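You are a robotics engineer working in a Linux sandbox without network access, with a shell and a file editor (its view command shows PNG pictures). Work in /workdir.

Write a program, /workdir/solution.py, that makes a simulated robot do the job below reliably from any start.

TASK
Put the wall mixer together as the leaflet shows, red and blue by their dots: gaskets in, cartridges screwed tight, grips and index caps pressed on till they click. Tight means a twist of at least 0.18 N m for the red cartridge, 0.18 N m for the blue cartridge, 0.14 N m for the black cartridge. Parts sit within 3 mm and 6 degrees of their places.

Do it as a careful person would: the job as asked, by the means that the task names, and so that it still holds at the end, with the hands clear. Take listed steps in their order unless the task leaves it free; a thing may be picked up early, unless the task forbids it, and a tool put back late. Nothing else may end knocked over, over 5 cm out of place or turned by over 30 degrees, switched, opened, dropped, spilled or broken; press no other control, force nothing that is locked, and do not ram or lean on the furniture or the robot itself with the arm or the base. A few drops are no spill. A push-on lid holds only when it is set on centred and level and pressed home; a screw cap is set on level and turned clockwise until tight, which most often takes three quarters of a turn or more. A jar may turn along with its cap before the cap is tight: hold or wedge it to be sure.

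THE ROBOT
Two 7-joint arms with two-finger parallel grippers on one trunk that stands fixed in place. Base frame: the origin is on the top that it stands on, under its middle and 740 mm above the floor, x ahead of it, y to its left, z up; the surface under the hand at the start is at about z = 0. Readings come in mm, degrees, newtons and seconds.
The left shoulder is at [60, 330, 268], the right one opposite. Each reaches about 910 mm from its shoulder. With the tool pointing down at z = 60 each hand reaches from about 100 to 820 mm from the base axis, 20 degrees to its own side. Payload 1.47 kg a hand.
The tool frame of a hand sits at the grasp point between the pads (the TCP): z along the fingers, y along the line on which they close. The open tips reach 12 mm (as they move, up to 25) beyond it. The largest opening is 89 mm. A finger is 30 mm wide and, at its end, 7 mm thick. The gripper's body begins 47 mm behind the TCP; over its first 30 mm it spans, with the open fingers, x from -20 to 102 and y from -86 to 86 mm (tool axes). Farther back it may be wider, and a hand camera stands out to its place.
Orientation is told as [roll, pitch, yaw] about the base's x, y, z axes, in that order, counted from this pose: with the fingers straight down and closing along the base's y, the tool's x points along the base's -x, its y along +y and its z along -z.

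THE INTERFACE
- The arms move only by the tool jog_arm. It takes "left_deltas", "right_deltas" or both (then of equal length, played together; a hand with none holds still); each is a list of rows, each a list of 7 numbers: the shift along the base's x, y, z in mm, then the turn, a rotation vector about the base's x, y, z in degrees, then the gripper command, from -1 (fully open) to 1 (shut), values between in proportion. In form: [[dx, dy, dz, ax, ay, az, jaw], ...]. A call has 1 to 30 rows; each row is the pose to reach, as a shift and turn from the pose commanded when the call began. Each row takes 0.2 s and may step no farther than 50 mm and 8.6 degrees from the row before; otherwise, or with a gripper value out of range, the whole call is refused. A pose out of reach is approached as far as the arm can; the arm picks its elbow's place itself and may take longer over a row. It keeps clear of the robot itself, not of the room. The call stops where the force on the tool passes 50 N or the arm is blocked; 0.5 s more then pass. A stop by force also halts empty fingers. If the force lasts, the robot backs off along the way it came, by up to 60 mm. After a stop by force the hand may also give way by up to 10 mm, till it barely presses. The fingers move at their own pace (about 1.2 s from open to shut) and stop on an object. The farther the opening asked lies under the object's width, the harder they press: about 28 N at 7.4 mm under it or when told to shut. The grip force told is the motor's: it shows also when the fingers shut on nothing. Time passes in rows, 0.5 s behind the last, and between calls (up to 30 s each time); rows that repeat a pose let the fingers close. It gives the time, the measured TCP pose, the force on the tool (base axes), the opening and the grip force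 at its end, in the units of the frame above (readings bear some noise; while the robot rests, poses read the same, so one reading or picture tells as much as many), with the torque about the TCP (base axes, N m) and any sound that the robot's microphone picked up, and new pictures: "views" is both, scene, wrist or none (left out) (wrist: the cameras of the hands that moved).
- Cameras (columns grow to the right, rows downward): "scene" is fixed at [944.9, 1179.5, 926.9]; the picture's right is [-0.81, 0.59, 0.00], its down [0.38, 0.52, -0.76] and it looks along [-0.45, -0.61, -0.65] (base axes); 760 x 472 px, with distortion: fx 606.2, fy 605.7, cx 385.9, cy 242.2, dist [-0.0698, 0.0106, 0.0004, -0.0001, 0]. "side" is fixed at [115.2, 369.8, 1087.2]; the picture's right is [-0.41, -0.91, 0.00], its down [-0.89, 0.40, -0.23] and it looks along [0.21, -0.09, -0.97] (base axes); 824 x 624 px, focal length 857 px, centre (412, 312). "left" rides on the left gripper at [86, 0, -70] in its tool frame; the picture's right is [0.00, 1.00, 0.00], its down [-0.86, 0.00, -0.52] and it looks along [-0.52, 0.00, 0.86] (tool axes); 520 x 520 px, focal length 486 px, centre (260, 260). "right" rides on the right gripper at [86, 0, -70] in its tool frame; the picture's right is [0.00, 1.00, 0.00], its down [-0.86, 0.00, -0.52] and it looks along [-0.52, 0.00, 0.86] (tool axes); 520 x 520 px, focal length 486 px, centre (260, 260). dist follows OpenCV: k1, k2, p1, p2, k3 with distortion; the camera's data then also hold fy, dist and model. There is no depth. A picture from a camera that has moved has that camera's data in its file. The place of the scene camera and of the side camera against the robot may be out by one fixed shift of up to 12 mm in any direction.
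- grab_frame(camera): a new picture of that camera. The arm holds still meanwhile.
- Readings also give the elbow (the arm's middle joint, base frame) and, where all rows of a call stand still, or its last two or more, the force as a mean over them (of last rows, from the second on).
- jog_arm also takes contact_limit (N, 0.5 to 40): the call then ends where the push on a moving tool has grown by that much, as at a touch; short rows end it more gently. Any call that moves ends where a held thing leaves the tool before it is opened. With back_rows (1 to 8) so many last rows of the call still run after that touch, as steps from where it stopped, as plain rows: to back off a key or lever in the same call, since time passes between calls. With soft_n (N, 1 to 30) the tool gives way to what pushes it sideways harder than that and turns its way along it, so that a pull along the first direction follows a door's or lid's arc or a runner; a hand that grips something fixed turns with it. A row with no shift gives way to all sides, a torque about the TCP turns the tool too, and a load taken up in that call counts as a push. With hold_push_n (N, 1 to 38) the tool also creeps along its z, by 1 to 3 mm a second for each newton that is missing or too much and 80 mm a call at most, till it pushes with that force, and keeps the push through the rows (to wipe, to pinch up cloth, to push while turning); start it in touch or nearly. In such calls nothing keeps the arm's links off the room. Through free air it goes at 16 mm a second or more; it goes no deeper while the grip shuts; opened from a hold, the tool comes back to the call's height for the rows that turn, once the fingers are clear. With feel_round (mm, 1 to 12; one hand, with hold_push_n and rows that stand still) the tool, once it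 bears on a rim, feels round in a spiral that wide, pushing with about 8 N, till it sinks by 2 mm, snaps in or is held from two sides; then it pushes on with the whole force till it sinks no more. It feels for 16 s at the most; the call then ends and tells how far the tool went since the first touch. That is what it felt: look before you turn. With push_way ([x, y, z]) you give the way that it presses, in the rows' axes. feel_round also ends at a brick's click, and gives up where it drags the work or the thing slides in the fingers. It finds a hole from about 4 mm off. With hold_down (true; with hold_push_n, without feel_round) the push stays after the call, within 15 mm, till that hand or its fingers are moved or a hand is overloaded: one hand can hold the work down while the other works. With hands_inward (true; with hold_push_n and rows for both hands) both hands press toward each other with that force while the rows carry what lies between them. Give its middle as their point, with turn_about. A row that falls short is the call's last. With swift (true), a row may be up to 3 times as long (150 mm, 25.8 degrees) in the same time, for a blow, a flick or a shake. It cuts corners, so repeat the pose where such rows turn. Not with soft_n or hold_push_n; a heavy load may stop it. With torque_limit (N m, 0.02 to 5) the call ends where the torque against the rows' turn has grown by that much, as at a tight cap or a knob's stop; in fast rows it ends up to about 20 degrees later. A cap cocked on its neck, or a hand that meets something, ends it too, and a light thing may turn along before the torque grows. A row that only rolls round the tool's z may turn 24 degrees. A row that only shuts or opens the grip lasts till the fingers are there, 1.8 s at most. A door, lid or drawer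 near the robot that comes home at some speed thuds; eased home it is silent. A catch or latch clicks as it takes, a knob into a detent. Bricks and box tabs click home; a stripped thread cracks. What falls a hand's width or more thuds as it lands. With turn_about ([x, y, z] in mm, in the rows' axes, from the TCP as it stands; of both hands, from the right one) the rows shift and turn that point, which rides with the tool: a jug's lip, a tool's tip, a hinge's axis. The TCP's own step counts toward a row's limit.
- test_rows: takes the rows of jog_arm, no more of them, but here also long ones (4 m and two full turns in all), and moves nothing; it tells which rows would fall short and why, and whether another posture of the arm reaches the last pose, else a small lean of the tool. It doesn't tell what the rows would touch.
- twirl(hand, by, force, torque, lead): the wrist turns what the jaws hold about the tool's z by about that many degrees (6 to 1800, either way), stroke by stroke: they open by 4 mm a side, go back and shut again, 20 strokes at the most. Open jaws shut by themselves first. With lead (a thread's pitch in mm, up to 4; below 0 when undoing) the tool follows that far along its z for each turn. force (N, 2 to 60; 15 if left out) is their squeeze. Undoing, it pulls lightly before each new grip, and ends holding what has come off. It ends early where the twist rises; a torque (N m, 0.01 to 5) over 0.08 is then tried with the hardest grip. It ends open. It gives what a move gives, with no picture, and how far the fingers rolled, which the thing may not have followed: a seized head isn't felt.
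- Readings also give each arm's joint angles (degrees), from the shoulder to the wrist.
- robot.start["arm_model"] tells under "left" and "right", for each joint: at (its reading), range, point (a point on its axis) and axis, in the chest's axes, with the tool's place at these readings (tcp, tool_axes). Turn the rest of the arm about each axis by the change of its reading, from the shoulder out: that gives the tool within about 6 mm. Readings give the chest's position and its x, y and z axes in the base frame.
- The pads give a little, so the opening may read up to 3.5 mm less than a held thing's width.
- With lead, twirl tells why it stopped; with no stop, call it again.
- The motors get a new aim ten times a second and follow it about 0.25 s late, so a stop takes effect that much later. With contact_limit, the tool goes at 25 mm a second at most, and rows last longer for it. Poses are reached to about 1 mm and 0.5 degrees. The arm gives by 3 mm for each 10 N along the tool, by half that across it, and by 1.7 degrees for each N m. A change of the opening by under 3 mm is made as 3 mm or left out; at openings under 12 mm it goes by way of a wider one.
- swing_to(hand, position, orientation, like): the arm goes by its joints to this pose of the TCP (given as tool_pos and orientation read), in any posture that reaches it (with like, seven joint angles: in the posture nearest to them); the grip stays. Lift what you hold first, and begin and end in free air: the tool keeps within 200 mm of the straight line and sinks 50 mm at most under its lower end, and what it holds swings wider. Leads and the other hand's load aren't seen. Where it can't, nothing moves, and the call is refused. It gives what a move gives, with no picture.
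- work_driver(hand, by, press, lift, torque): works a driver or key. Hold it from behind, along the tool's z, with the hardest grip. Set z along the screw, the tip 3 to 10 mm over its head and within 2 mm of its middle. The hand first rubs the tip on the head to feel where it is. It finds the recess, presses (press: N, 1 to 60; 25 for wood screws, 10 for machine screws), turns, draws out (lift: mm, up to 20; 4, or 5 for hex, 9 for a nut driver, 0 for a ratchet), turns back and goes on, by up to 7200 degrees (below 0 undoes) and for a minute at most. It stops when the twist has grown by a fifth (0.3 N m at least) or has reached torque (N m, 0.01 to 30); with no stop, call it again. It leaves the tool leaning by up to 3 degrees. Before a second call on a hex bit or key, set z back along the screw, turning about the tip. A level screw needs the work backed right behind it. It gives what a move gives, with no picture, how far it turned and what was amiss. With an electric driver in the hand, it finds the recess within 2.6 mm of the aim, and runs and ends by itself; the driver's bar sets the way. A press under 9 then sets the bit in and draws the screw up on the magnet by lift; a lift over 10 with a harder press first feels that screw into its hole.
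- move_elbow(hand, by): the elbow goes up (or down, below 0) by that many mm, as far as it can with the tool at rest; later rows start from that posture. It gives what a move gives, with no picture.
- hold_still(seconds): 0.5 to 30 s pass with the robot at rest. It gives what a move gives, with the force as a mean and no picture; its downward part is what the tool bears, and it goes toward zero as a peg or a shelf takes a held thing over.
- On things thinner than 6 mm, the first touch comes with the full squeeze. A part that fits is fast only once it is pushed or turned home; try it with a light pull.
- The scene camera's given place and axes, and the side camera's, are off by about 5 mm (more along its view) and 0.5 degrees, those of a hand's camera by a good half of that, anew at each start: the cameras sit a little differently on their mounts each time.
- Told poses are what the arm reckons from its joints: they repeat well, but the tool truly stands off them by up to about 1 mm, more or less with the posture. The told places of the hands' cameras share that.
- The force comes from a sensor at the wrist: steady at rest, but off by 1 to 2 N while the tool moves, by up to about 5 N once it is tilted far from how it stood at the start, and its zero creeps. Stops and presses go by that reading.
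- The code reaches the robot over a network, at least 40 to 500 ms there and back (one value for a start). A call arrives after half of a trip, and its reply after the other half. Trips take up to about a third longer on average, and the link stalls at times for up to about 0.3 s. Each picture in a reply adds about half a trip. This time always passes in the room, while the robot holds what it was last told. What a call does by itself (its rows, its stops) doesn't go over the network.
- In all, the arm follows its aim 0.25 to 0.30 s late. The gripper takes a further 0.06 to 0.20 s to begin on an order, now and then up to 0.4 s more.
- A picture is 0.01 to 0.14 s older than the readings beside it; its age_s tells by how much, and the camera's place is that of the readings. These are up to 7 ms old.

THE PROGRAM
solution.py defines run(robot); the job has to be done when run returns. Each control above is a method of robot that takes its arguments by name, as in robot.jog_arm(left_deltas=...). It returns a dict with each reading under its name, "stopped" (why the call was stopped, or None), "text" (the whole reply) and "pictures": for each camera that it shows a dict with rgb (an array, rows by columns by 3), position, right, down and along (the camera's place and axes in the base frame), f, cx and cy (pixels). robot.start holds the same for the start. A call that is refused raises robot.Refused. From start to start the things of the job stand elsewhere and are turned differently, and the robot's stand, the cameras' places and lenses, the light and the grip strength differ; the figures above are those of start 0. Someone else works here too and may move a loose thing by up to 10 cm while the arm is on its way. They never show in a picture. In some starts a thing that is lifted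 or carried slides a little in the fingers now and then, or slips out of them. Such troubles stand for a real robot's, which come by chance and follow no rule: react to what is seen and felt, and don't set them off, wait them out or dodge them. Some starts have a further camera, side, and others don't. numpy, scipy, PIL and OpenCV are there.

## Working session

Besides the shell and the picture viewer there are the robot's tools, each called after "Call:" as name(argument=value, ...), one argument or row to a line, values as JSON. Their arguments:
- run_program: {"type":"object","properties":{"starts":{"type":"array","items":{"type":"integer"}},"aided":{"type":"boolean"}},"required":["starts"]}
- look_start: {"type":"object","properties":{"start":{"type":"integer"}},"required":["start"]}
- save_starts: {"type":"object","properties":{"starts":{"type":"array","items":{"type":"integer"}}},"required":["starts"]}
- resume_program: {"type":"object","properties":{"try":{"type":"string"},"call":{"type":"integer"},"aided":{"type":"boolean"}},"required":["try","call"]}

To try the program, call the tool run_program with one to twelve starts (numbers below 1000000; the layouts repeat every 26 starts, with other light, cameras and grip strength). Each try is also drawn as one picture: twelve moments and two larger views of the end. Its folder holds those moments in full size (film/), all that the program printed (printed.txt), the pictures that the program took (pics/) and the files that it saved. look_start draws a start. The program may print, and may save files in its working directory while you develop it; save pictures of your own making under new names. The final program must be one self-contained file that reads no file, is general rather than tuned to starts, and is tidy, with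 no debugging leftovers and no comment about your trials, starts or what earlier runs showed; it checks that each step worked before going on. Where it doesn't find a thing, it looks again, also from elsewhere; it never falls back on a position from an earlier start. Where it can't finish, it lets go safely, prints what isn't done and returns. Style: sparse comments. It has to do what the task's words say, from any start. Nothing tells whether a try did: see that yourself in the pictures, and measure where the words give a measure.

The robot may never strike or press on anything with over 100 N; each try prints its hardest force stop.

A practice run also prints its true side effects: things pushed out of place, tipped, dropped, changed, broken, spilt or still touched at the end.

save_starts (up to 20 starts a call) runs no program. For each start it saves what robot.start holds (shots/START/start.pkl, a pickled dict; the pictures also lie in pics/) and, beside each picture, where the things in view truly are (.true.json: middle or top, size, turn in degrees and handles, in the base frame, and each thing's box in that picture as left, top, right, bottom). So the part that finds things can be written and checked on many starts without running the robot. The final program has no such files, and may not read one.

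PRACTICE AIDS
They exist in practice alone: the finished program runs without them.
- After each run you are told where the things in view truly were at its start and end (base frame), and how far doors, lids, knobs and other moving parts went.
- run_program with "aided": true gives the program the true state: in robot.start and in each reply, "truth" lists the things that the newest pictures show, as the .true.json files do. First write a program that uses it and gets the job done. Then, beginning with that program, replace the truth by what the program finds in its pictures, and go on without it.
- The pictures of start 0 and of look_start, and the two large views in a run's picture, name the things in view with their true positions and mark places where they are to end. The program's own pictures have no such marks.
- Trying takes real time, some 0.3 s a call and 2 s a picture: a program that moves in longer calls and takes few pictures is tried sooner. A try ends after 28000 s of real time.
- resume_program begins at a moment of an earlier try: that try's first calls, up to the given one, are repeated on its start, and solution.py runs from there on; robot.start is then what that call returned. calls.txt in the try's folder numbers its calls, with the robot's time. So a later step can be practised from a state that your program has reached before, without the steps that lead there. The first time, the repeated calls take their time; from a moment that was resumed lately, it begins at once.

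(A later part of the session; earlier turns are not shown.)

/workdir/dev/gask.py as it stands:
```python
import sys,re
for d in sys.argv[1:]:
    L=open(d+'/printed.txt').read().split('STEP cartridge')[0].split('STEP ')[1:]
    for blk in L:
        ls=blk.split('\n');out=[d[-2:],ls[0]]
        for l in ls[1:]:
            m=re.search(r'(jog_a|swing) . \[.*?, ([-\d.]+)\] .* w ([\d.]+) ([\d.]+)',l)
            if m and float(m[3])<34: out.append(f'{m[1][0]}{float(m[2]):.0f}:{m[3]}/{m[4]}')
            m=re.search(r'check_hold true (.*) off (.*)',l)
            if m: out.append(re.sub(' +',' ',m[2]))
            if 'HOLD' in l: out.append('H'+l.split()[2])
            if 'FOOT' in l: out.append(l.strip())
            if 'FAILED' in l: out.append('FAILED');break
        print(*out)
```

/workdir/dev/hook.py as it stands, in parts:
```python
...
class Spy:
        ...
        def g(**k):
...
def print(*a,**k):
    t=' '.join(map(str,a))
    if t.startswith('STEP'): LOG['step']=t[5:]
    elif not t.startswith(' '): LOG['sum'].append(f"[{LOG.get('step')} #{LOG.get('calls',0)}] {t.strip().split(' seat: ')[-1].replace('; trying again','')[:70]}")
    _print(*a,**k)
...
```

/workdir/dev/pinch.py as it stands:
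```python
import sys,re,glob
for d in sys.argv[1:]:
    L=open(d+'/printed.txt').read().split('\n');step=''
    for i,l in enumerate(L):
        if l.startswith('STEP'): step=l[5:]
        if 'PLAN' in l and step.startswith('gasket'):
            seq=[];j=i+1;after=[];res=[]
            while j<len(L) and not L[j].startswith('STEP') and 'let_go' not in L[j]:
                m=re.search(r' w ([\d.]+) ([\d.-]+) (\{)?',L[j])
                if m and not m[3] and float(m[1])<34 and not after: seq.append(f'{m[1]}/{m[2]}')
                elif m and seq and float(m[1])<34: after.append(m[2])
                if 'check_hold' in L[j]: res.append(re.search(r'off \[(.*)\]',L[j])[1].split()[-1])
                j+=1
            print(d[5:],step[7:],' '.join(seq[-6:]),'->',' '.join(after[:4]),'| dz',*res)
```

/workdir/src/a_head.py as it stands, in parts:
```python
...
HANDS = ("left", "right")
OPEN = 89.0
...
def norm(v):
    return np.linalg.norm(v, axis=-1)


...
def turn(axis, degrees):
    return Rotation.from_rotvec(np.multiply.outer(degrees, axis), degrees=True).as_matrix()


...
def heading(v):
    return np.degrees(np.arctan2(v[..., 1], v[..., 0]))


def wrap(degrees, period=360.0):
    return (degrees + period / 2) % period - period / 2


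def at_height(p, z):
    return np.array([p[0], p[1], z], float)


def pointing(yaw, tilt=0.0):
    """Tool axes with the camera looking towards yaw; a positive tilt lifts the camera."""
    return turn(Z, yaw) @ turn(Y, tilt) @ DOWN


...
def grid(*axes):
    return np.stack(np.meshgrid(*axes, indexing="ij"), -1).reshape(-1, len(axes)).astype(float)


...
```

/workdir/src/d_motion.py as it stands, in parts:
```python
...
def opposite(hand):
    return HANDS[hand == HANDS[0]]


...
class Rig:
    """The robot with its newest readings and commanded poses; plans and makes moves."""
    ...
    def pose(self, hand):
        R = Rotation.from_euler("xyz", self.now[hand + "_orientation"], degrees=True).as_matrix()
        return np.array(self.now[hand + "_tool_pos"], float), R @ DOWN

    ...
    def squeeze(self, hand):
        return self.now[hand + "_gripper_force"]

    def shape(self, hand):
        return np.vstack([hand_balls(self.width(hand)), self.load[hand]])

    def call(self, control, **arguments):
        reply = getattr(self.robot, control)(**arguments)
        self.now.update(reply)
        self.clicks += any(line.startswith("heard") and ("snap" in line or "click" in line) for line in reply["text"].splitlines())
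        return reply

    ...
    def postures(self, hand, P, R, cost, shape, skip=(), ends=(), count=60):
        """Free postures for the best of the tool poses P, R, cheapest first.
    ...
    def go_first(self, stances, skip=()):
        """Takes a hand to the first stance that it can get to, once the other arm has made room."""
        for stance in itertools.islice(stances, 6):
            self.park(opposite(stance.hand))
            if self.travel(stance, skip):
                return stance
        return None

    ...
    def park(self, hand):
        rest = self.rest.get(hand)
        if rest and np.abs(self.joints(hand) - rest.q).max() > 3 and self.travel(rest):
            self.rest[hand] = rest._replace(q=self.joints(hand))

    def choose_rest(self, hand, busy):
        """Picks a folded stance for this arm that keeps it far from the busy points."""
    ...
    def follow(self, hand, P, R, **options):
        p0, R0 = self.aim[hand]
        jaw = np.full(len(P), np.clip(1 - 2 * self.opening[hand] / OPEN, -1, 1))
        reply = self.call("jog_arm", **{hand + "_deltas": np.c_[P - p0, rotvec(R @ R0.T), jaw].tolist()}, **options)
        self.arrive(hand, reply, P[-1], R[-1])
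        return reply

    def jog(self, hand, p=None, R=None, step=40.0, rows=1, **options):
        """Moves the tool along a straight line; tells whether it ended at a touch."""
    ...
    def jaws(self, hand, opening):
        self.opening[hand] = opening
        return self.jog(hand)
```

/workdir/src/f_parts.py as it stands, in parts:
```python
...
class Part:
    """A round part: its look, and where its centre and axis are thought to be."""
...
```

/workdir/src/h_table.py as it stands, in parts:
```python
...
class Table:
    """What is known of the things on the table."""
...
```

```bash
cd /workdir && sed -i "s/if 'check_hold' in L\[j\]:/if 'check_hold true' in L[j]:/" dev/pinch.py; python3 dev/pinch.py runs/026* runs/027* runs/028* runs/032* runs/034*
```

```text
028_start1 red 0 32.0/0.8 -> 0.2 0.1 0.7 0.0 | dz 0.3 0.8
028_start1 blue 0 32.0/0.0 32.0/0.0 32.0/1.7 32.0/0.2 32.0/2.7 32.0/0.5 -> 0.3 0.7 0.7 0.5 | dz 0. 1.2
028_start13 red 0 31.9/0.0 31.6/1.1 -> 0.8 0.9 1.0 1.2 | dz 1.4 -0.2
028_start13 blue 0 31.6/0.2 31.6/0.0 31.6/0.1 31.6/1.5 -> 0.9 0.0 | dz 60.7
028_start13 blue 2 31.9/0.4 -> 0.2 0.3 0.3 0.4 | dz -0.2
028_start13 blue 3 31.9/0.0 31.9/0.1 31.3/0.6 -> 0.5 0.4 0.1 | dz 0.9
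028_start13 blue 5 31.9/0.1 31.6/0.8 -> 0.1 0.1 | dz 58.9
028_start13 blue 7 31.9/0.1 31.6/1.1 -> 1.1 1.3 1.8 1.4 | dz -0.4 1.1
032_start1 red 0 32.0/0.3 32.0/0.1 32.0/3.0 32.0/0.5 -> 0.4 0.4 0.5 0.7 | dz 0.1 1.1
032_start1 blue 0 31.6/0.0 31.6/2.1 31.6/0.3 31.6/0.3 31.6/2.1 31.6/0.5 -> 0.2 0.5 0.3 0.4 | dz -0.6 1.
032_start2 red 0 31.2/0.0 31.2/0.1 31.2/0.1 31.2/0.1 31.2/1.9 31.2/0.5 -> 0.7 0.4 0.1 0.3 | dz 0.3 0.1
032_start2 blue 0 31.7/1.4 -> 0.1 0.2 | dz 60.
032_start2 blue 2 31.7/0.4 -> 0.7 0.5 1.0 1.0 | dz -0.2 0.7
032_start3 red 0 31.9/1.0 -> 0.7 1.1 1.3 1.2 | dz 1.1 1.
032_start3 blue 0 31.3/0.1 31.3/0.0 31.3/2.8 31.3/0.1 31.3/2.4 31.3/0.5 -> 0.2 0.1 0.2 0.2 | dz 0.4 1.
032_start4 red 0 32.0/0.0 32.0/2.4 32.0/0.8 -> 0.8 0.5 0.2 0.3 | dz -0.4 0.8
032_start4 blue 0 32.0/0.1 32.0/2.2 32.0/0.3 32.0/0.1 32.0/1.8 32.0/0.9 -> 0.2 0.6 0.7 0.2 | dz -0.1 1.
032_start5 red 0 31.9/0.6 -> 0.7 0.7 1.5 1.0 | dz 0.3 0.3
032_start5 blue 0 31.9/0.3 31.9/0.1 31.7/2.0 31.7/0.2 31.7/0.7 -> 0.0 0.7 0.3 0.1 | dz -0. 0.7
032_start6 red 0 31.7/2.0 31.7/0.2 31.7/2.0 31.7/0.2 31.7/2.4 31.7/0.6 -> 0.8 0.5 0.2 0.1 | dz 0. 0.2
032_start6 blue 0 32.0/1.4 -> 0.2 0.3 0.6 0.8 | dz -0.6 0.4
034_start10 red 0 31.6/0.5 -> 1.3 0.8 0.6 0.7 | dz 1.4 1.
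034_start10 blue 0 31.6/2.7 31.6/0.2 31.6/3.0 31.6/0.0 31.6/2.3 31.6/0.5 -> 0.2 0.1 0.2 0.7 | dz 0.1 0.3
034_start2 red 0 31.7/0.6 -> 0.3 0.0 0.1 0.6 | dz 0.4 0.8
034_start2 blue 0 31.2/0.3 31.2/2.4 31.2/0.0 31.2/2.5 31.2/0.2 31.2/2.5 ->  | dz
034_start2 blue 2 32.0/0.0 31.2/0.8 -> 0.4 0.3 0.3 0.3 | dz -0.7 -0.1
034_start5 red 0 31.7/1.9 31.7/0.1 31.7/2.3 31.7/0.3 31.2/2.3 31.2/0.5 -> 0.7 0.5 0.1 0.2 | dz -0.1 0.3
034_start5 blue 0 31.7/0.4 -> 0.3 0.3 0.2 0.1 | dz 0.1 0.7
034_start7 red 0 31.7/0.1 31.7/0.0 31.7/0.1 31.3/1.4 -> 1.3 1.6 1.2 1.1 | dz 1.7 0.7
034_start7 blue 0 32.0/0.0 32.0/2.0 32.0/0.5 -> 0.1 0.3 0.4 0.1 | dz -0.3 1.2
034_start8 red 0 32.0/1.7 32.0/0.5 -> 0.7 0.1 0.1 0.1 | dz 0. 0.4
034_start8 blue 0 32.0/0.1 31.6/1.7 31.6/0.1 31.6/0.1 31.6/2.1 31.6/0.6 -> 0.4 0.5 0.6 0.4 | dz 0.6 0.8
034_start9 red 0 31.5/0.0 31.5/0.0 31.2/0.8 -> 0.1 0.0 | dz 60.5
034_start9 red 2 31.9/0.5 -> 0.5 0.2 0.1 0.5 | dz -0.4 -0.7
034_start9 blue 0 31.9/0.0 31.9/1.5 -> 1.1 0.8 0.1 0.0 | dz 2.9 104.8
034_start9 blue 2 31.9/0.1 31.2/0.5 -> 0.5 0.2 0.4 0.9 | dz 1.6
034_start9 blue 3 31.5/0.2 31.5/0.5 -> 0.0 0.1 | dz 60.4
034_start9 blue 5 31.5/0.6 -> 0.8 0.0 | dz 59.8
034_start9 blue 7 31.2/0.0 31.2/0.1 30.8/0.0 31.2/1.7 31.2/0.2 30.8/1.3 -> 0.1 0.0 | dz 60.5
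034_start9 blue 9 31.5/1.0 -> 1.1 1.4 1.0 0.8 | dz -0.4 0.9
```

```bash
cd /workdir && python3 dev/gask.py runs/026* runs/027* | cut -c1-210 | head -70; ls runs; grep -l -i "gasket" dev/e*.py
```

```text
t1 gasket red 0 j41:31.2/0.1 j40:31.2/0.0 j40:31.2/0.1 j40:31.2/0.1 j40:31.2/0.1 j40:31.2/2.0 j40:31.2/0.3 j40:31.2/2.0 j40:31.2/0.4 j56:31.2/0.5 j100:31.2/0.6 [-0.7 0.8 0.5] tilt 0 H0.99 s156:31.2/0.3 [0.2 0.4
t1 gasket blue 0 j41:32.0/1.8 j41:32.0/0.0 j41:32.0/0.0 j41:32.0/0.1 j41:32.0/2.5 j41:32.0/0.4 j57:32.0/0.0 j101:32.0/0.5 [ 0.5 1.2 -0.1] tilt 0 H0.97 s190:32.0/0.5 s156:32.0/0.8 [-0. 0.2 -0.2] tilt 0 H0.97 j12
t2 gasket red 0 j41:31.2/0.4 j56:31.2/0.4 j101:31.2/0.2 [-0.7 -0.3 -0. ] tilt 0 H1.00 FAILED
t2 gasket red 1 j41:31.2/0.0 j41:31.2/0.0 j41:31.2/0.2 j40:31.2/0.0 j40:31.2/0.2 j40:31.2/1.9 j40:31.2/0.1 j40:31.2/0.1 j40:31.2/2.6 j40:31.2/0.4 j56:31.2/0.1 j101:31.2/1.4 [-0.7 -0.2 -0.2] tilt 0 H0.98 s156:31
t2 gasket red 2 j40:32.0/0.0 j40:31.7/0.2 j40:31.2/0.2 j40:31.2/0.0 j40:31.2/2.7 j40:31.2/0.6 j57:31.2/0.4 j101:31.2/0.1 [ 0.4 -0.3 0.4] tilt 0 H0.99 FAILED
t2 gasket blue 0
t3 gasket red 0 j40:31.3/0.0 j40:31.3/0.1 j41:31.3/0.0 j41:31.3/0.1 j41:31.3/0.0 j41:31.3/2.1 j41:31.3/0.6 j57:31.3/0.6 j102:31.3/0.1 [-0.7 1. 0.8] tilt 0 H0.98 FAILED
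t3 gasket red 1 j40:31.6/1.3 j57:31.6/1.0 j100:31.6/0.9 [ 1.5 -0.3 0.2] tilt 0 H0.98 s217:31.6/1.1 s156:31.6/0.7 [-1.2 0.6 0.8] tilt 0 H0.95 j127:31.6/1.1 j120:31.6/1.5 FOOT 98.3
t3 gasket blue 0 j40:31.6/0.1 j41:31.6/0.5 j57:31.6/0.3 j101:31.6/0.0 [-1.4 0.8 0. ] tilt 0 H0.99 FAILED
t3 gasket blue 1 j41:31.6/0.0 j41:31.6/0.0 j41:31.6/0.0 j40:31.3/2.0 j40:31.3/0.6 j57:31.3/0.1 j101:31.3/0.0 [-1.2 0.6 -0.4] tilt 0 H0.98 FAILED
t3 gasket blue 2 j40:31.3/0.2 j41:31.3/0.0 j41:31.3/0.0 j41:31.3/0.2 j41:31.3/0.0 j41:31.3/2.3 j41:31.3/0.0 j41:31.3/2.5 j40:31.3/0.2 j40:31.3/2.4 j40:31.3/0.4 j57:31.3/0.1 j101:31.3/0.4 [-1.3 0.7 0.2] tilt 0 H
t4 gasket red 0 j40:32.0/0.1 j40:31.6/0.8 j56:31.6/1.6 j100:31.6/1.5 [ 0.2 -0.1 0.1] tilt 0 H0.99 s156:31.6/1.4 [ 0.4 -0.3 -0.1] tilt 0 H0.98 j126:31.6/0.9 j121:31.6/0.8 FOOT 98.5
t4 gasket blue 0 j40:31.6/0.2 j40:31.6/0.1 j40:31.6/0.1 j40:31.6/0.0 j40:31.6/2.5 j40:31.6/0.4 j57:31.6/0.4 j100:31.6/0.1 [ 0.4 -0.6 0.1] tilt 0 H0.99 FAILED
t4 gasket blue 1 j41:31.6/0.0 j41:31.6/0.0 j41:31.6/0.0 j41:31.6/0.1 j41:31.2/1.6 j41:31.2/0.4 j56:31.2/0.1 j100:31.2/0.1 [ 0.7 -0.5 -0.2] tilt 0 H0.98 FAILED
t4 gasket blue 2 j40:31.2/0.0 j40:31.2/0.1 j41:31.2/0.1 j41:31.2/0.0 j41:31.2/0.0 j41:31.2/2.7 j41:31.2/0.7 j57:31.2/0.0 j101:31.2/0.3 [-0.2 -0.4 0.3] tilt 0 H0.98 s191:31.2/0.1 s156:31.2/0.2 [ 0.2 0.2 -0.3] ti
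t5 gasket red 0 j40:31.7/0.6 j57:31.9/0.7 j100:31.7/0.7 [0.5 0.5 1. ] tilt 0 H0.99 s156:31.7/1.5 [1.1 0.2 1.1] tilt 0 H0.98 j127:31.7/1.1 j121:31.7/1.0 FOOT 98.5
t5 gasket blue 0 j41:31.7/0.5 j57:31.7/0.2 j101:31.7/0.5 [ 1. 0.2 -0.1] tilt 0 H0.98 s191:31.7/0.3 s157:31.7/0.3 [-0.6 -0.5 0.1] tilt 0 H0.71 j128:31.7/0.1 j120:31.9/0.1 FOOT 97.3
t6 gasket red 0 j40:31.7/0.1 j40:31.7/0.1 j40:31.2/0.7 j56:31.2/1.0 j101:31.2/0.8 [-0.2 0.4 0.9] tilt 0 H0.99 s218:31.2/1.4 s156:31.2/1.3 [ 0.3 -0.7 1.6] tilt 0 H0.98 j128:31.2/0.6 j121:31.2/0.6 FOOT 98.3
t6 gasket blue 0 j40:31.2/0.5 j56:31.2/0.2 j101:31.2/0.3 [-0.2 -0.7 0.7] tilt 0 H0.97 s190:31.2/0.1 s156:31.2/0.1 [-0.8 -0.2 -0.3] tilt 0 H0.98 FAILED
t7 gasket red 0 j41:32.0/0.9 j57:32.0/0.4 j100:32.0/0.6 [-0.8 0.5 -0.1] tilt 3 H0.98 s156:32.0/1.0 [-1.5 0.3 -0.1] tilt 3 H0.97 j127:32.0/0.8 j121:32.0/1.1 FOOT 98.0
t7 gasket blue 0 j40:31.7/0.0 j40:31.7/0.1 j40:31.3/1.2 j57:31.3/0.7 j101:31.3/1.2 [-0.1 0.2 -0.1] tilt 0 H0.99 s156:31.3/1.1 [-0.6 0.1 0.2] tilt 0 H0.91 j127:31.3/0.7 j120:31.3/1.2 FOOT 98.2
t8 gasket red 0 j41:32.0/1.9 j41:32.0/0.1 j41:32.0/0.4 j57:32.0/0.1 j101:32.0/0.1 [ 0.6 0.3 -1.1] tilt 0 H0.99 FAILED
t8 gasket red 1 j41:32.0/0.1 j41:32.0/2.1 j41:32.0/0.5 j57:32.0/0.3 j101:32.0/0.8 [ 1. 0.4 -0.2] tilt 0 H0.98 s156:32.0/0.7 [ 0.4 0.7 -0.5] tilt 0 H1.00 j128:32.0/0.1 j120:32.0/0.5 FOOT 97.4
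t8 gasket blue 0 j40:32.0/0.1 j40:32.0/0.0 j40:31.2/0.8 j57:31.2/1.2 j101:31.2/0.9 [ 0.8 1. -0.5] tilt 0 H0.99 s156:31.2/1.4 [-0.1 0.2 -0.1] tilt 0 H0.98 j127:31.2/1.0 j120:31.2/0.3 FOOT 98.2
10 gasket red 0 j41:31.6/0.7 j57:31.6/0.6 j101:31.6/0.2 [ 0.2 -0. 0. ] tilt 0 H0.98 s136:31.6/0.8
11 gasket red 0 FAILED
12 gasket red 0 j41:31.6/0.1 j41:31.6/0.0 j40:31.6/1.9 j40:31.6/0.3 j40:31.6/0.2 j40:31.6/2.5 j40:31.6/0.6 j57:31.6/0.8 j101:31.6/0.2 [ 0.2 -0.3 0.6] tilt 0 H0.97 s121:31.6/0.1
13 gasket red 0 j40:31.9/2.0 j40:31.9/0.6 j56:31.9/0.4 j101:31.9/0.7 [ 0.7 0.3 -0.4] tilt 0 H1.00 s104:31.9/0.1
13 sleeve blue 0 [ 0. 0.7 -0.5] tilt 0 H0.89
13 sleeve red 0 [-0.5 -0.2 -0.3] tilt 0 H0.66
13 grip blue 0 [0.7 0.3 0. ] tilt 0 H0.76
13 cap blue 0 j97:33.5/0.0 j66:33.5/0.1 j27:33.5/0.0 j27:20.5/24.7 j43:20.5/24.6 j87:20.5/24.6 [ 0. -1.3 -0.2] tilt 0 H0.81 s176:20.5/24.6 s211:20.5/25.1 j222:26.7/0.1 j262:26.7/0.0
13 sleeve black 0 [0.1 0.5 0. ] tilt 0 H0.92
13 cap red 0 j26:20.8/24.2 j43:20.8/24.2 j86:20.8/24.3 [-0.2 -1. 0.2] tilt 0 H0.88 s113:20.8/23.6 j146:26.7/0.0 j186:26.7/0.0
13 diverter grip black 0 FAILED
13 grip red 0 [ 0.7 -0.6 -0.1] tilt 0 H0.82 FAILED
14 gasket red 0 j40:31.2/0.0 j40:31.2/0.0 j40:31.2/0.0 j40:31.2/0.1 j40:31.2/2.2 j40:31.2/0.2 j41:31.2/0.0 j41:31.2/2.1 j40:31.2/0.0 j40:31.2/2.6 j40:31.2/0.3 j40:31.2/2.1 j40:31.2/0.3 j40:31.2/2.6 j40:31.2/0.9
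14 sleeve blue 0 [ 0.4 -0.8 0.2] tilt 0 H0.77
14 sleeve red 0 [ 0.1 -0.3 0.4] tilt 0 H0.82
14 diverter grip black 0 j34:33.6/25.8 j50:33.6/26.2 j94:33.6/25.9 [ 0.1 -0.1 -0.1] tilt 0 H0.87 s126:33.6/25.6 s164:33.6/25.4 s185:33.6/26.2 s148:33.6/25.8 s84:33.6/25.9 j44:33.6/25.9 j34:33.6/26.0 j31:33.6/24
14 grip blue 0 [ 0.6 -0.8 -0. ] tilt 0 H0.52
14 cap red 0 j31:20.8/25.0 j46:20.8/24.5 j90:20.8/25.2 [-0.1 0.7 -0.3] tilt 0 H0.92 s180:20.8/25.0 s81:20.8/25.3 j41:20.8/25.3 j31:20.8/25.1 j27:20.8/24.9 j42:20.8/24.7 j88:20.8/24.1 [-0.1 0.2 -0.1] tilt 0 H0.9
14 cap blue 0 j27:20.8/25.3 j43:20.8/25.2 j87:20.8/24.9 [ 0.1 0.6 -0.5] tilt 0 H0.94 s99:20.8/25.1 j147:26.8/0.2 j186:26.8/0.0
14 sleeve black 0 [ 0.3 0.4 -0.6] tilt 0 H0.88
14 grip red 0 [ 1. 0. -0.1] tilt 0 H0.80
15 gasket red 0 j40:32.0/0.0 j40:31.6/1.5 j57:31.6/0.9 j101:31.6/0.6 [-0. 0.3 0.6] tilt 0 H0.98 s116:31.6/1.4
15 sleeve black 0 [ 0.8 0. -0.1] tilt 0 H0.45 [-0.2 0.5 -0.5] tilt 0 H0.97
15 cap blue 0 j97:33.5/0.1 j64:33.5/0.0 j26:33.5/0.1 j26:20.3/24.6 j42:20.3/25.3 j87:20.3/25.1 [ 0.7 0.6 -0.3] tilt 0 H0.93 s216:20.3/24.3 j231:26.9/0.0 j271:26.9/0.1
15 diverter grip black 0 j32:32.8/23.9 j48:32.8/24.1 j91:32.8/24.0 [-0.3 0.3 -0.2] tilt 0 H0.88 s112:32.8/23.3
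15 sleeve blue 0 [ 0.5 -0. -0. ] tilt 0 H0.82
15 grip blue 0 [ 0.6 0.4 -0.1] tilt 0 H0.75
15 cap red 0 j97:33.9/0.0 j67:33.9/0.1 j28:33.9/0.0 j27:20.7/24.5 j43:20.7/24.9 j87:20.7/24.6 [ 0.5 0.3 -0.8] tilt 0 H0.89 s147:20.7/24.7 j181:26.9/0.1 j220:26.9/0.0
15 grip red 0 [0.4 0.8 0.4] tilt 0 H0.74
15 sleeve red 0 [-0.6 -0.2 0.1] tilt 0 H0.82
t9 gasket red 0 j41:31.5/0.1 j41:31.5/0.0 j41:31.5/0.1 j41:31.2/2.1 j40:31.2/0.7 j57:31.2/0.4 j101:31.2/0.4 [-0.5 0.2 0.1] tilt 0 H0.99 s217:31.2/0.1 s167:31.2/0.4
t9 diverter grip black 0 [ 1. -0.2 0.2] tilt 0 H0.84
t9 grip red 0 [-0.5 1.1 -0.1] tilt 0 H0.70
t9 sleeve red 0 [ 0.5 -0.1 -0.1] tilt 0 H0.85
t9 sleeve black 0 [-1.1 -0.1 -1.1] tilt 0 H0.65 [-1.8 -0.1 -0.2] tilt 0 H0.94
t9 cap red 0 FAILED
t9 grip blue 0 [-0.8 0.8 -0.2] tilt 0 H0.76
t9 cap blue 0 j28:20.7/25.0 j42:20.7/24.8 j87:20.7/25.3 [ 1. -0.3 0. ] tilt 0 H0.78 s196:20.3/24.4 j213:26.8/0.1 j254:26.8/0.0
t9 sleeve blue 0 [-0.2 -0.3 0.2] tilt 0 H0.89 FAILED
002_start0
003_start0
004_start0
005_start0
006_start0
007_start0
008_start0
009_start0
009_start4
010_start4
011_start0
012_start0
013_start0
014_start0
015_start0
016_start2
017_start1
018_start26
018_start35
019_start35
020_start27
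020_start28
020_start29
020_start30
020_start31
020_start32
020_start33
020_start35
020_start36
020_start38
020_start39
020_start40
021_start35
022_start0
023_start0
024_start0
025_start0
026_start1
026_start2
026_start3
026_start4
026_start5
026_start6
026_start7
026_start8
027_start10
027_start11
027_start12
027_start13
027_start14
027_start15
027_start9
028_start1
028_start13
029_start1
030_start1
031_start1
032_start1
032_start2
032_start3
032_start4
032_start5
032_start6
033_start3
034_start10
034_start2
034_start5
034_start7
034_start8
034_start9
dev/e3.py
dev/e4.py
dev/e5.py
```

```bash
cd /workdir && cat dev/e5.py | cut -c1-200 | head -40; for r in 004 005 006 007; do echo "== $r"; grep -v "^ *$" runs/${r}_start0/printed.txt | cut -c1-150 | tail -14; done
```

```text
def run(robot):
    x=X(robot); h='left'
    oc=x.call
    def call(n,**k):
        r=oc(n,**k)
        if r['stopped']: print('  !',n,r['time_s'],r['stopped'][:90])
        return r
    x.call=call
    x.move('right',[450,-150,380])
    wf=lambda:(x.last['left_grip_width'],x.last['left_gripper_force'],x.last['left_tool_pos'])
    def gt(n):
        t=min([t for t in x.snap(h,n)['truth'] if 'gasket' in t['name']],key=lambda t:np.linalg.norm(t['centre']-x.pose(h)[0])); print(n,wf(),t['centre'],t['yaw'],t['tilt']); return t
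    for k,G in zip((-1,1),[t for t in robot.start['truth'] if 'gasket' in t['name']]):
        x.width(h,38)
        R=down(G['yaw']-90+13); g=np.array(G['centre'])*[1,1,0]
        x.swing(h,g+Z*150,R); x.move(h,g+Z*(16+tip(31)),R)
        for w in np.arange(31.4,30,-.15):
            x.width(h,w); print(round(w,2),wf()[:2],end='; ')
            if x.last['left_gripper_force']>=.3: break
            x.width(h,35)
        x.move(h,g+Z*(16+tip(31)+20),R,step=4); gt(f'up{k}')
        x.move(h,g+Z*150,R,step=25); gt(f'high{k}')
        x.move(h,seat(k)+Z*150,R,step=25); x.move(h,seat(k)+Z*(99+tip(31)),R,step=10); gt(f'over{k}'); print(seat(k))
        if k==1: x.width(h,26); x.call('hold_still',seconds=2); gt('squeezed')
        rows(x,h,[[0,0,-.5*i,0,0,0] for i in range(1,16)],contact_limit=3); gt(f'down{k}')
        x.width(h,42); x.move(h,seat(k)+Z*160,R); gt(f'end{k}')
== 004
touch32 t 27.0 [520.4, 560.4, 24.7] [0.0, 0.0, -179.9] F [-0.3, 0.0, -0.2] T [-0.01, -0.03, 0.01] w 32.0 0.0 stopped in row 13 (left hand): the force 
w44 t 30.1 [519.6, 559.5, 120.0] [-0.1, 0.1, 179.6] F [-0.1, 0.1, -0.5] T [-0.02, -0.02, 0.0] w 44.1 0.0 None ["left joints allow a turn about the too
at gasket t 38.6 [405.4, 496.4, 42.4] [-0.4, -0.3, 135.1] F [-0.1, -0.7, -0.1] T [0.1, -0.03, 0.0] w 44.1 0.0 None ["left joints allow a turn about th
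grip t 40.7 [405.5, 496.5, 42.4] [-0.4, -0.3, 135.1] F [-0.3, -0.7, 0.0] T [0.09, -0.03, 0.0] w 32.0 7.7 None ["left joints allow a turn about the too
lift t 42.6 [406.1, 496.5, 131.1] [0.1, -0.2, 134.6] F [0.0, 0.2, -0.4] T [-0.03, 0.01, 0.0] w 28.5 0.1 stopped in row 3 (left hand): the held thing l
over t 48.8 [444.7, 303.4, 126.9] [-0.1, 0.0, 135.2] F [-0.5, -0.2, -0.4] T [0.02, -0.09, 0.0] w 28.5 0.2 None ["left joints allow a turn about the to
down t 53.0 [444.3, 302.5, 120.9] [0.0, 0.0, 134.7] F [-0.4, -0.7, -0.6] T [0.09, -0.07, 0.0] w 28.5 0.0 stopped in row 14 (left hand): the force on t
open t 55.1 [444.3, 302.5, 120.8] [0.0, 0.0, 134.7] F [-0.4, -0.7, -0.9] T [0.1, -0.07, 0.0] w 43.3 0.0 None ["left joints allow a turn about the tool
grip t 69.0 [415.2, 433.4, 48.5] [-0.3, 0.1, 165.0] F [-0.2, -0.3, -0.2] T [0.05, -0.02, 0.0] w 26.1 27.2 None ["left joints allow a turn about the to
lift t 71.2 [414.1, 432.1, 169.5] [-0.2, 0.0, 165.0] F [-0.3, -0.5, -1.0] T [0.08, -0.05, 0.0] w 26.1 27.4 None ["left joints allow a turn about the t
over t 77.4 [389.6, 247.6, 144.9] [-0.4, 0.1, 165.1] F [-0.2, -0.3, -1.0] T [0.04, -0.04, 0.0] w 26.1 27.6 None ["left joints allow a turn about the t
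down t 82.0 [388.7, 247.5, 133.3] [0.1, -0.2, 165.1] F [-0.5, -0.9, -0.4] T [0.02, 0.0, 0.0] w 26.1 27.2 stopped in row 15 (left hand): the force on t
twirl t 146.9 [388.8, 247.5, 128.5] [-0.4, -0.9, 14.7] F [-0.4, -0.2, -0.7] T [0.03, -0.06, 0.01] w 39.4 0.0 None ['fingers rolled: 1050.0', 'strokes:
[{'name': 'fibre gasket', 'centre': [405.0, 498.0, 20.0], 'size': [32.0, 31.0, 4.0], 'yaw': -140.0, 'tilt': 0, 'foot_top_z': [18.0, 22.0]}, {'name': '
== 005
twirl t 168.6 [389.0, 247.6, 128.6] [0.2, 0.6, 170.4] F [-0.3, -0.1, -0.7] T [0.01, -0.05, 0.01] w 39.4 0.1 ['fingers rolled: 10.0', 'strokes: 2', 'st
   TRUTH [('black cartridge', [389.0, 247.0, 111.0], -101.0, 0, [85.0, 137.0])]
{'stopped': 'the twist at the wrist rose to the torque asked for', 'fingers rolled': 10.0, 'strokes': 2, 'pictures': {}}
at gasket t 237.2 [404.7, 498.7, 42.0] [0.0, 0.0, 135.1] F [0.1, -0.1, -0.3] T [0.01, 0.0, 0.02] w 44.1 0.1 []
grip t 239.8 [404.8, 498.6, 42.1] [-0.1, 0.0, 135.0] F [0.2, -0.3, 0.1] T [0.05, 0.02, 0.02] w 31.6 27.6 []
lift t 242.0 [404.8, 498.2, 52.5] [-0.1, 0.0, 134.9] F [-0.5, -0.4, -0.5] T [0.05, -0.08, 0.01] w 23.0 0.1 ['stopped in row 4 (left hand): the held th
lift t 244.2 [404.3, 498.4, 170.5] [-0.3, 0.1, 135.0] F [-0.2, 0.2, -0.8] T [-0.03, -0.04, 0.02] w 24.2 0.0 []
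over t 250.0 [445.1, 303.2, 126.8] [0.0, 0.1, 135.0] F [-0.4, -0.1, -0.9] T [0.0, -0.05, 0.02] w 24.2 0.1 []
down t 252.6 [444.9, 303.1, 123.5] [0.0, 0.1, 135.0] F [-0.2, -0.5, -0.5] T [0.05, 0.02, 0.01] w 24.2 0.2 ["stopped in row 9 (left hand): the force on
open t 254.7 [445.0, 303.1, 123.5] [0.0, 0.1, 135.0] F [-0.2, -0.5, -0.9] T [0.06, -0.02, 0.02] w 44.1 0.1 []
   TRUTH []
== 006
  up t 24.7 [406.4, 497.2, 48.6] [0.2, 0.0, 134.7] F [0.3, -0.2, -0.4] T [0.02, 0.04, 0.0] w 25.7 0.1 []
[('fibre gasket', [400.0, 493.0, 17.0], -143.0), ('fibre gasket', [353.0, 452.0, 20.0], -139.0), ('cartridge block', [397.0, 455.0, 11.0], -139.0)]
at gasket 16.5 t 29.7 [405.5, 497.6, 40.6] [-0.3, -0.1, 135.1] F [-0.1, -0.1, -0.2] T [0.01, -0.03, 0.0] w 41.7 0.0 []
grip t 31.3 [405.8, 497.7, 40.3] [-0.3, -0.1, 135.2] F [-0.4, -0.8, -0.2] T [0.06, -0.06, 0.02] w 26.9 3.3 []
  up t 32.5 [405.9, 497.5, 41.7] [-0.3, -0.1, 135.2] F [0.0, -0.8, -1.7] T [0.06, -0.05, 0.03] w 26.9 4.1 []
  up t 33.7 [406.2, 497.6, 44.8] [-0.3, -0.1, 135.2] F [0.0, -1.2, -1.4] T [0.07, -0.03, 0.02] w 26.9 3.9 []
  up t 34.8 [406.0, 497.2, 46.3] [-0.3, -0.1, 135.2] F [0.3, -0.8, -2.0] T [0.03, -0.02, 0.02] w 26.9 3.5 []
[('fibre gasket', [399.0, 493.0, 17.0], -140.0), ('fibre gasket', [354.0, 451.0, 20.0], -139.0), ('cartridge block', [396.0, 456.0, 11.0], -139.0)]
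at gasket 14.5 t 40.0 [406.6, 496.8, 38.7] [0.0, -0.2, 134.7] F [-0.5, -0.4, -0.4] T [0.07, -0.08, 0.0] w 41.7 0.1 []
grip t 41.5 [406.9, 496.5, 38.5] [0.0, -0.2, 134.7] F [-0.2, -0.1, -0.1] T [0.01, -0.05, 0.02] w 26.9 3.2 []
  up t 42.6 [406.6, 496.4, 40.1] [0.0, -0.2, 134.7] F [0.2, -0.6, -1.5] T [0.02, 0.0, 0.01] w 26.9 2.5 []
  up t 43.8 [406.9, 496.4, 42.2] [0.0, -0.2, 134.7] F [0.0, -0.5, -1.7] T [0.02, -0.02, 0.02] w 26.9 2.6 []
  up t 44.9 [406.9, 496.1, 44.1] [0.0, -0.2, 134.7] F [0.0, -1.1, -1.6] T [0.06, -0.04, 0.02] w 26.9 2.9 []
[('fibre gasket', [401.0, 491.0, 17.0], -155.0), ('fibre gasket', [353.0, 451.0, 20.0], -139.0), ('cartridge block', [396.0, 456.0, 11.0], -139.0)]
== 007
  up t 15.1 [405.9, 496.5, 51.2] [0.2, 0.2, 135.0] F [-0.3, -0.6, -0.2] T [0.07, -0.04, 0.0] w 27.7 0.1 ['stopped in row 3 (left hand): the held thing
over t 19.8 [444.0, 302.6, 124.0] [0.2, -0.2, 135.1] F [-0.4, -0.6, -0.4] T [0.09, -0.05, 0.0] w 27.7 0.0 []
[444.57182713 302.73727888   0.        ]
down t 23.1 [443.8, 302.8, 121.2] [0.2, -0.1, 135.1] F [-0.2, -0.8, 0.3] T [0.1, 0.01, 0.01] w 27.7 0.1 ["stopped in row 9 (left hand): the force on t
open t 25.2 [443.9, 302.8, 121.1] [0.2, 0.0, 135.1] F [0.0, -0.6, -0.2] T [0.09, 0.0, 0.0] w 41.7 0.0 []
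   TRUTH []
at gasket 16 t 31.1 [353.8, 451.7, 40.9] [0.0, 0.0, 134.7] F [-0.4, -0.6, -0.6] T [0.07, -0.06, 0.0] w 41.7 0.0 []
grip t 32.6 [353.6, 451.8, 40.8] [-0.1, 0.1, 134.7] F [-0.5, -0.4, -0.2] T [0.05, -0.07, 0.0] w 32.0 10.3 []
  up t 34.6 [353.7, 451.3, 53.0] [-0.2, 0.1, 134.7] F [-0.1, -0.2, -0.9] T [0.04, -0.02, 0.0] w 27.7 0.1 ['stopped in row 3 (left hand): the held thin
over t 40.5 [335.2, 192.1, 123.8] [0.1, -0.1, 135.1] F [0.0, -0.2, -0.1] T [0.02, -0.01, 0.01] w 27.7 0.1 []
[334.35947372 192.33240056   0.        ]
down t 43.6 [334.8, 192.2, 120.9] [0.0, -0.1, 135.1] F [-0.1, 0.1, 0.3] T [-0.01, 0.0, 0.0] w 27.7 0.2 ["stopped in row 7 (left hand): the force on th
open t 46.7 [334.4, 191.4, 120.7] [0.0, -0.1, 135.1] F [0.1, -0.3, -0.1] T [0.03, 0.01, 0.0] w 41.7 0.0 []
   TRUTH []
```

```bash
cd /workdir && cat > dev/e19.py <<'E'


def run(robot):
    parts=[Part("gasket")];rig=Rig(robot);T=Table(rig,parts);LOG['table']=T;rng=np.random.default_rng(1)
    truth=robot.start['truth'];G=[t for t in truth if 'gasket' in t['name']][0];g=np.array(G['centre'])
    h=min(HANDS,key=lambda h:norm(rig.arms[h].shoulder-g));o=opposite(h)
    for k in HANDS: rig.jog(k,at_height(rig.aim[k][0],420))
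    rig.space.floor=280;rig.choose_rest(o,np.array([g+300*Z,[400,0,300]]));rig.park(o);rig.space.floor=60
    others=np.array([t['centre'] for t in truth]);c=g*[1,1,0]+grid(np.arange(-200,201,20),np.arange(-200,201,20),[0])
    sh=rig.arms[h].shoulder;c=c[(np.abs(norm((c-sh)[:,:2])-430)<90)&(c[:,0]>220)&(c[:,1]>g[1])];spot=c[norm(c[:,None]-others).min(1).clip(0,130).argmax()]
    R=pointing(np.arange(0,360,30));s=rig.go_first(sorted(rig.postures(h,np.tile(g+110*Z,(12,1)),R,np.zeros(12),rig.shape(h)),key=lambda s:s.cost+abs(s.q[6])));R0=s.R
    def F():
        f=[rig.squeeze(h)]
        for _ in range(2): rig.call('hold_still',seconds=0.5);f.append(rig.squeeze(h))
        return np.mean(f)
    Q=OPEN/255
    def pinch(mode):
        seq=[]
        if mode=='C': rig.jaws(h,29.5);seq.append(rig.squeeze(h));rig.jaws(h,36)
        w=91*Q
        for _ in range(8):
            rig.jaws(h,w);seq.append(rig.squeeze(h))
            if seq[-1]>(0.35 if mode=='A' else 1.7): break
            rig.jaws(h,36);w-=Q
        if seq[-1]>1.7: rig.jaws(h,36);w+=Q;rig.jaws(h,w)
        return seq,round(w/Q),F()
    def where():
        ts=[t for t in robot.grab_frame(camera=h)['truth'] if 'gasket' in t['name']]
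        return min(ts,key=lambda t:norm(t['centre']-rig.pose(h)[0]))
    rig.jaws(h,42);rig.jog(h,g+20.5*Z,step=10);pinch('B');rig.jog(h,g+70*Z,step=5);rig.jog(h,spot+90*Z,step=15);rig.jog(h,spot+35*Z,step=8);rig.jog(h,spot+15*Z,step=.7,contact_limit=3);z0=rig.aim[h][0][2];rig.jaws(h,44);rig.jog(h,spot+50*Z)
    t=where()
    for n in range(45):
        mode='ABC'[n%3];g=np.array(t['centre'])
        if norm(g-spot)>90 or t['tilt']>5: _print('gone',t);break
        R=turn(Z,rng.uniform(-30,30))@R0;rig.jog(h,at_height(g,50),R);rig.jog(h,at_height(g,z0+.5),step=5)
        seq,k,f=pinch(mode);ph=wrap(heading(R[:,1])-t['yaw'],45);ok=True
        try: rig.jog(h,at_height(g,z0+12),step=4);rig.follow(h,at_height(g,z0+12)+np.outer([15,30,30,15,0,-15,-30,-30,-15,0],X),np.tile(R,(10,1,1)))
        except Slipped: pass
        f2=rig.squeeze(h);t=where()
        _print('RES',mode,'ok  ' if t['centre'][2]>6 else 'FAIL','phase %.0f'%ph,k,seq,'%.1f'%f,f2,t['centre'][2],t['tilt'])
        rig.jog(h,at_height(g,z0+.5),step=4);rig.jaws(h,44);rig.jog(h,at_height(g,50))
LOG={}
_print=print
E
./build dev/e19.py
```

```text
1851 solution.py
```

Call:
run_program(
  starts=[3,7],
  aided=true,
)

```text
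start 3: the program ran to its end; ended at 1466 s after 1024 calls; force stops 0; side effects: none; picture: runs/035_start3/film.png
truly, at the start (base frame, mm): fibre gasket middle [161.0, -99.0, 20.0], turned -122.0 degrees; chrome sleeve middle [111.0, -449.0, 16.0], turned 90.0 degrees; fibre gasket middle [123.0, -158.0, 20.0], turned -122.0 degrees; chrome sleeve middle [82.0, -520.0, 16.0], turned -151.0 degrees; chrome sleeve middle [186.0, -437.0, 16.0], turned -68.0 degrees; red cartridge middle [338.0, -187.0, 13.0], turned -129.0 degrees; red banded grip middle [269.0, -742.0, 15.0], turned 104.0 degrees; red index cap middle [314.0, 30.0, 5.0], turned -88.0 degrees; blue cartridge middle [353.0, -78.0, 13.0], turned 54.0 degrees; blue banded grip middle [340.0, -555.0, 15.0], turned -45.0 degrees; blue index cap middle [352.0, -20.0, 5.0], turned 123.0 degrees; black cartridge middle [189.0, -158.0, 32.0], turned -88.0 degrees; black diverter grip middle [194.0, -636.0, 14.0], turned 95.0 degrees; cartridge block middle [164.0, -143.0, 11.0], turned -122.0 degrees
truly, at the end (base frame, mm): fibre gasket middle [277.0, 83.0, 2.0], turned -130.0 degrees; chrome sleeve middle [111.0, -449.0, 16.0], turned 90.0 degrees; fibre gasket middle [125.0, -158.0, 20.0], turned -121.0 degrees; chrome sleeve middle [82.0, -520.0, 16.0], turned -151.0 degrees; chrome sleeve middle [186.0, -437.0, 16.0], turned -68.0 degrees; red cartridge middle [338.0, -187.0, 13.0], turned -129.0 degrees; red banded grip middle [269.0, -742.0, 15.0], turned 104.0 degrees; red index cap middle [314.0, 30.0, 5.0], turned -88.0 degrees; blue cartridge middle [353.0, -78.0, 13.0], turned 54.0 degrees; blue banded grip middle [340.0, -555.0, 15.0], turned -45.0 degrees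; blue index cap middle [352.0, -20.0, 5.0], turned 123.0 degrees; black cartridge middle [190.0, -155.0, 32.0], turned -86.0 degrees; black diverter grip middle [194.0, -636.0, 14.0], turned 95.0 degrees; cartridge block middle [166.0, -141.0, 11.0], turned -121.0 degrees; pipe elbow middle [640.0, 210.0, 24.0], turned 120.0 degrees
 0.9, 1.0, 0.4] 0.1 0.0 2.0 0
RES A ok   phase -5 89 [0.0, 0.0, 0.7] 1.1 0.9 14.0 0
RES B FAIL phase -8 83 [0.0, 0.8, 0.7, 1.2, 1.5, 0.4, 1.2, 1.0] 0.1 0.1 2.0 0
RES C ok   phase -17 89 [0.8, 0.1, 0.2, 0.1, 1.9] 0.8 0.6 13.0 0
RES A ok   phase 7 89 [0.1, 0.3, 1.3] 1.1 0.7 14.0 0
RES B FAIL phase -11 83 [1.0, 0.4, 0.1, 1.1, 0.1, 0.0, 1.2, 0.7] 0.1 0.0 2.0 0
RES C FAIL phase 6 90 [0.6, 0.5, 0.6, 1.8] 0.9 0.0 2.0 0
RES A ok   phase 15 91 [0.7] 0.5 0.5 14.0 0
RES B ok   phase -3 89 [0.2, 0.1, 1.4, 1.8] 0.3 0.2 14.0 0
RES C FAIL phase 12 83 [0.0, 0.3, 0.1, 1.2, 0.2, 1.4, 0.2, 0.8, 0.8] 0.0 0.1 2.0 0
RES A FAIL phase 1 90 [0.0, 1.1] 0.9 0.0 2.0 0
RES B FAIL phase 5 83 [0.1, 0.8, 1.3, 0.7, 1.0, 0.2, 1.0, 0.7] 0.0 0.1 2.0 0
RES C FAIL phase -15 83 [0.6, 1.2, 0.0, 0.9, 0.9, 0.9, 0.8, 0.2, 1.1] 0.1 0.0 2.0 0
RES A FAIL phase 1 89 [0.0, 0.1, 0.7] 0.6 0.1 2.0 0
RES B FAIL phase 13 83 [0.0, 0.0, 0.7, 1.2, 1.1, 1.1, 0.7, 1.4] 0.1 0.0 2.0 0
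RES C FAIL phase 1 87 [1.3, 0.0, 0.2, 1.3, 0.4, 0.3, 1.8] 1.3 0.0 2.0 0
RES A FAIL phase -1 88 [0.1, 0.0, 0.1, 1.4] 1.1 0.0 2.0 0
RES B FAIL phase -15 83 [0.4, 0.3, 0.8, 0.6, 0.8, 0.7, 0.4, 1.1] 0.1 0.0 2.0 0
RES C ok   phase 19 87 [2.0, 0.0, 0.1, 1.4, 0.6, 1.1, 2.2] 0.8 1.3 14.0 0
RES A ok   phase 4 90 [0.1, 1.7] 1.1 0.8 13.0 0
RES B FAIL phase -3 83 [0.1, 0.0, 0.0, 0.1, 0.9, 0.0, 1.1, 1.1] 0.1 0.0 2.0 0
RES C FAIL phase -3 83 [1.1, 0.0, 0.1, 0.1, 1.3, 1.2, 1.1, 0.9, 1.0] 0.1 0.0 2.0 0
RES A ok   phase 18 89 [0.1, 0.1, 0.7] 0.7 1.1 14.0 0
RES B FAIL phase -6 86 [0.1, 0.2, 0.2, 1.7, 0.6, 0.4, 2.0] 1.4 0.1 2.0 0
RES C FAIL phase -22 83 [0.3, 0.1, 0.1, 0.0, 1.3, 1.1, 1.6, 1.6, 1.6] 0.0 0.1 2.0 0
RES A ok   phase -16 90 [0.0, 0.4] 0.3 0.0 13.0 0
RES B FAIL phase 19 85 [0.1, 0.2, 1.2, 0.6, 1.0, 0.8, 1.6, 2.0] 1.8 0.0 2.0 0
RES C FAIL phase -8 83 [0.9, 0.3, 0.1, 0.9, 0.2, 0.7, 0.0, 0.0, 1.3] 0.1 0.1 2.0 0
RES A ok   phase -13 89 [0.1, 0.2, 1.4] 1.2 1.4 14.0 0
RES B FAIL phase 17 83 [0.1, 0.6, 0.1, 0.1, 0.7, 0.4, 1.0, 1.0] 0.1 0.1 2.0 0
RES C FAIL phase 15 83 [0.6, 0.0, 0.1, 1.1, 1.1, 0.8, 0.7, 1.0, 1.0] 0.0 0.0 2.0 0
RES A FAIL phase -4 89 [0.2, 0.2, 1.0] 1.3 0.0 2.0 0
RES B FAIL phase -16 83 [0.0, 0.1, 1.4, 0.4, 0.5, 1.4, 0.8, 0.6] 0.0 0.1 2.0 0
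RES C FAIL phase -6 83 [0.9, 0.1, 0.6, 0.0, 0.1, 0.5, 1.2, 0.7, 1.3] 0.0 0.1 2.0 0
RES A ok   phase -15 89 [0.0, 0.3, 0.9] 0.6 0.7 14.0 0
RES B FAIL phase 10 83 [0.0, 0.2, 0.8, 1.4, 0.9, 1.1, 0.8, 0.6] 0.0 0.1 2.0 0
RES C FAIL phase 0 83 [1.7, 0.0, 0.1, 0.1, 1.5, 1.2, 0.1, 1.1, 1.5] 0.1 0.2 2.0 0

start 7: the program crashed; ended at 5 s after 3 calls; force stops 1, the hardest at 60 N; side effects: none; picture: runs/035_start7/film.png
truly, at the start (base frame, mm): fibre gasket middle [487.0, 670.0, 20.0], turned -122.0 degrees; chrome sleeve middle [116.0, 476.0, 16.0], turned 130.0 degrees; fibre gasket middle [450.0, 611.0, 20.0], turned -122.0 degrees; chrome sleeve middle [189.0, 200.0, 16.0], turned -80.0 degrees; chrome sleeve middle [325.0, 448.0, 16.0], turned 43.0 degrees; red cartridge middle [484.0, 561.0, 32.0], turned -122.0 degrees; red banded grip middle [156.0, 123.0, 15.0], turned -153.0 degrees; red index cap middle [632.0, 737.0, 5.0], turned 153.0 degrees; blue cartridge middle [635.0, 549.0, 13.0], turned 136.0 degrees; blue banded grip middle [329.0, 155.0, 15.0], turned 11.0 degrees; blue index cap middle [673.0, 624.0, 5.0], turned 150.0 degrees; black cartridge middle [495.0, 433.0, 16.0], turned 8.0 degrees; black diverter grip middle [237.0, 89.0, 14.0], turned 71.0 degrees; cartridge block middle [491.0, 627.0, 11.0], turned -122.0 degrees; wall mixer leaflet middle [621.0, 183.0, 133.0], turned -146.0 degrees
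truly, at the end (base frame, mm): fibre gasket middle [487.0, 670.0, 20.0], turned -122.0 degrees; chrome sleeve middle [116.0, 476.0, 16.0], turned 130.0 degrees; fibre gasket middle [450.0, 611.0, 20.0], turned -122.0 degrees; chrome sleeve middle [189.0, 200.0, 16.0], turned -80.0 degrees; chrome sleeve middle [325.0, 448.0, 16.0], turned 43.0 degrees; red cartridge middle [484.0, 561.0, 32.0], turned -122.0 degrees; red banded grip middle [156.0, 123.0, 15.0], turned -153.0 degrees; red index cap middle [632.0, 737.0, 5.0], turned 153.0 degrees; blue cartridge middle [635.0, 549.0, 13.0], turned 136.0 degrees; blue banded grip middle [329.0, 155.0, 15.0], turned 11.0 degrees; blue index cap middle [673.0, 624.0, 5.0], turned 150.0 degrees; black cartridge middle [495.0, 433.0, 16.0], turned 8.0 degrees; black diverter grip middle [237.0, 89.0, 14.0], turned 71.0 degrees; cartridge block middle [491.0, 627.0, 11.0], turned -122.0 degrees
Traceback (most recent call last):
  File "solution.py", line 1816, in run
    rig.space.floor=280;rig.choose_rest(o,np.array([g+300*Z,[400,0,300]]));rig.park(o);rig.space.floor=60
                                                                           ~~~~~~~~^^^
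  File "solution.py", line 440, in park
    if rest and np.abs(self.joints(hand) - rest.q).max() > 3 and self.travel(rest):
                                                                 ~~~~~~~~~~~^^^^^^
  File "solution.py", line 390, in travel
    return way is not None and all(self.swing(stance.hand, q, (stance.p, stance.R) if q is way[-1] else None) for q in way)
                               ~~~^^^^^^^^^^^^^^^^^^^^^^^^^^^^^^^^^^^^^^^^^^^^^^^^^^^^^^^^^^^^^^^^^^^^^^^^^^^^^^^^^^^^^^^^^
  File "solution.py", line 390, in <genexpr>
    return way is not None and all(self.swing(stance.hand, q, (stance.p, stance.R) if q is way[-1] else None) for q in way)
                                   ~~~~~~~~~~^^^^^^^^^^^^^^^^^^^^^^^^^^^^^^^^^^^^^^^^^^^^^^^^^^^^^^^^^^^^^^^^
  File "solution.py", line 484, in swing
    raise Failed(reply["stopped"])
<run_path>.Failed: stopped (right hand): the force on the tool passed its limit at 60 N (the readings are from after the stop); the commanded pose is now the measured one
```

```bash
cd /workdir && head -12 runs/035_start3/printed.txt | cut -c1-120; ls runs/035_start3/pics | head -5;  python3 - <<'E'
import cv2,glob,numpy as np
fs=sorted(glob.glob('/workdir/runs/035_start3/pics/*right.png'));print(len(fs))
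ims=[cv2.imread(f)[250:520,110:410] for f in fs[1:13]]
cv2.imwrite('/workdir/tmp/m.png',np.vstack([np.hstack(ims[i:i+4]) for i in range(0,12,4)]))
E
```

```text
RES A FAIL phase 20 88 [0.1, 0.3, 0.1, 1.2] 1.6 0.0 2.0 0
RES B FAIL phase 1 83 [0.0, 0.1, 1.3, 0.2, 0.0, 1.7, 0.5, 1.5] 0.0 0.1 2.0 0
RES C FAIL phase -3 83 [1.3, 0.0, 0.1, 0.1, 1.2, 0.8, 1.5, 1.0, 1.3] 0.1 0.0 2.0 0
RES A FAIL phase -3 89 [0.2, 0.0, 1.0] 1.0 0.0 2.0 0
RES B FAIL phase 6 83 [0.4, 1.0, 0.8, 0.7, 0.7, 0.8, 0.2, 0.7] 0.1 0.0 2.0 0
RES C FAIL phase 11 83 [0.5, 0.5, 0.1, 0.7, 0.8, 0.9, 0.5, 1.2, 0.5] 0.1 0.1 2.0 0
RES A FAIL phase -4 90 [0.2, 0.7] 0.6 0.1 2.0 0
RES B FAIL phase 18 86 [0.1, 0.1, 0.1, 0.8, 0.4, 1.6, 2.1] 0.9 0.1 2.0 0
RES C FAIL phase -17 83 [0.7, 0.0, 1.1, 0.8, 0.6, 0.8, 0.9, 1.0, 0.4] 0.1 0.0 2.0 0
RES A ok   phase -5 89 [0.0, 0.0, 0.7] 1.1 0.9 14.0 0
RES B FAIL phase -8 83 [0.0, 0.8, 0.7, 1.2, 1.5, 0.4, 1.2, 1.0] 0.1 0.1 2.0 0
RES C ok   phase -17 89 [0.8, 0.1, 0.2, 0.1, 1.9] 0.8 0.6 13.0 0
000_left.json
000_left.png
000_right.json
000_right.png
000_scene.json
47
```

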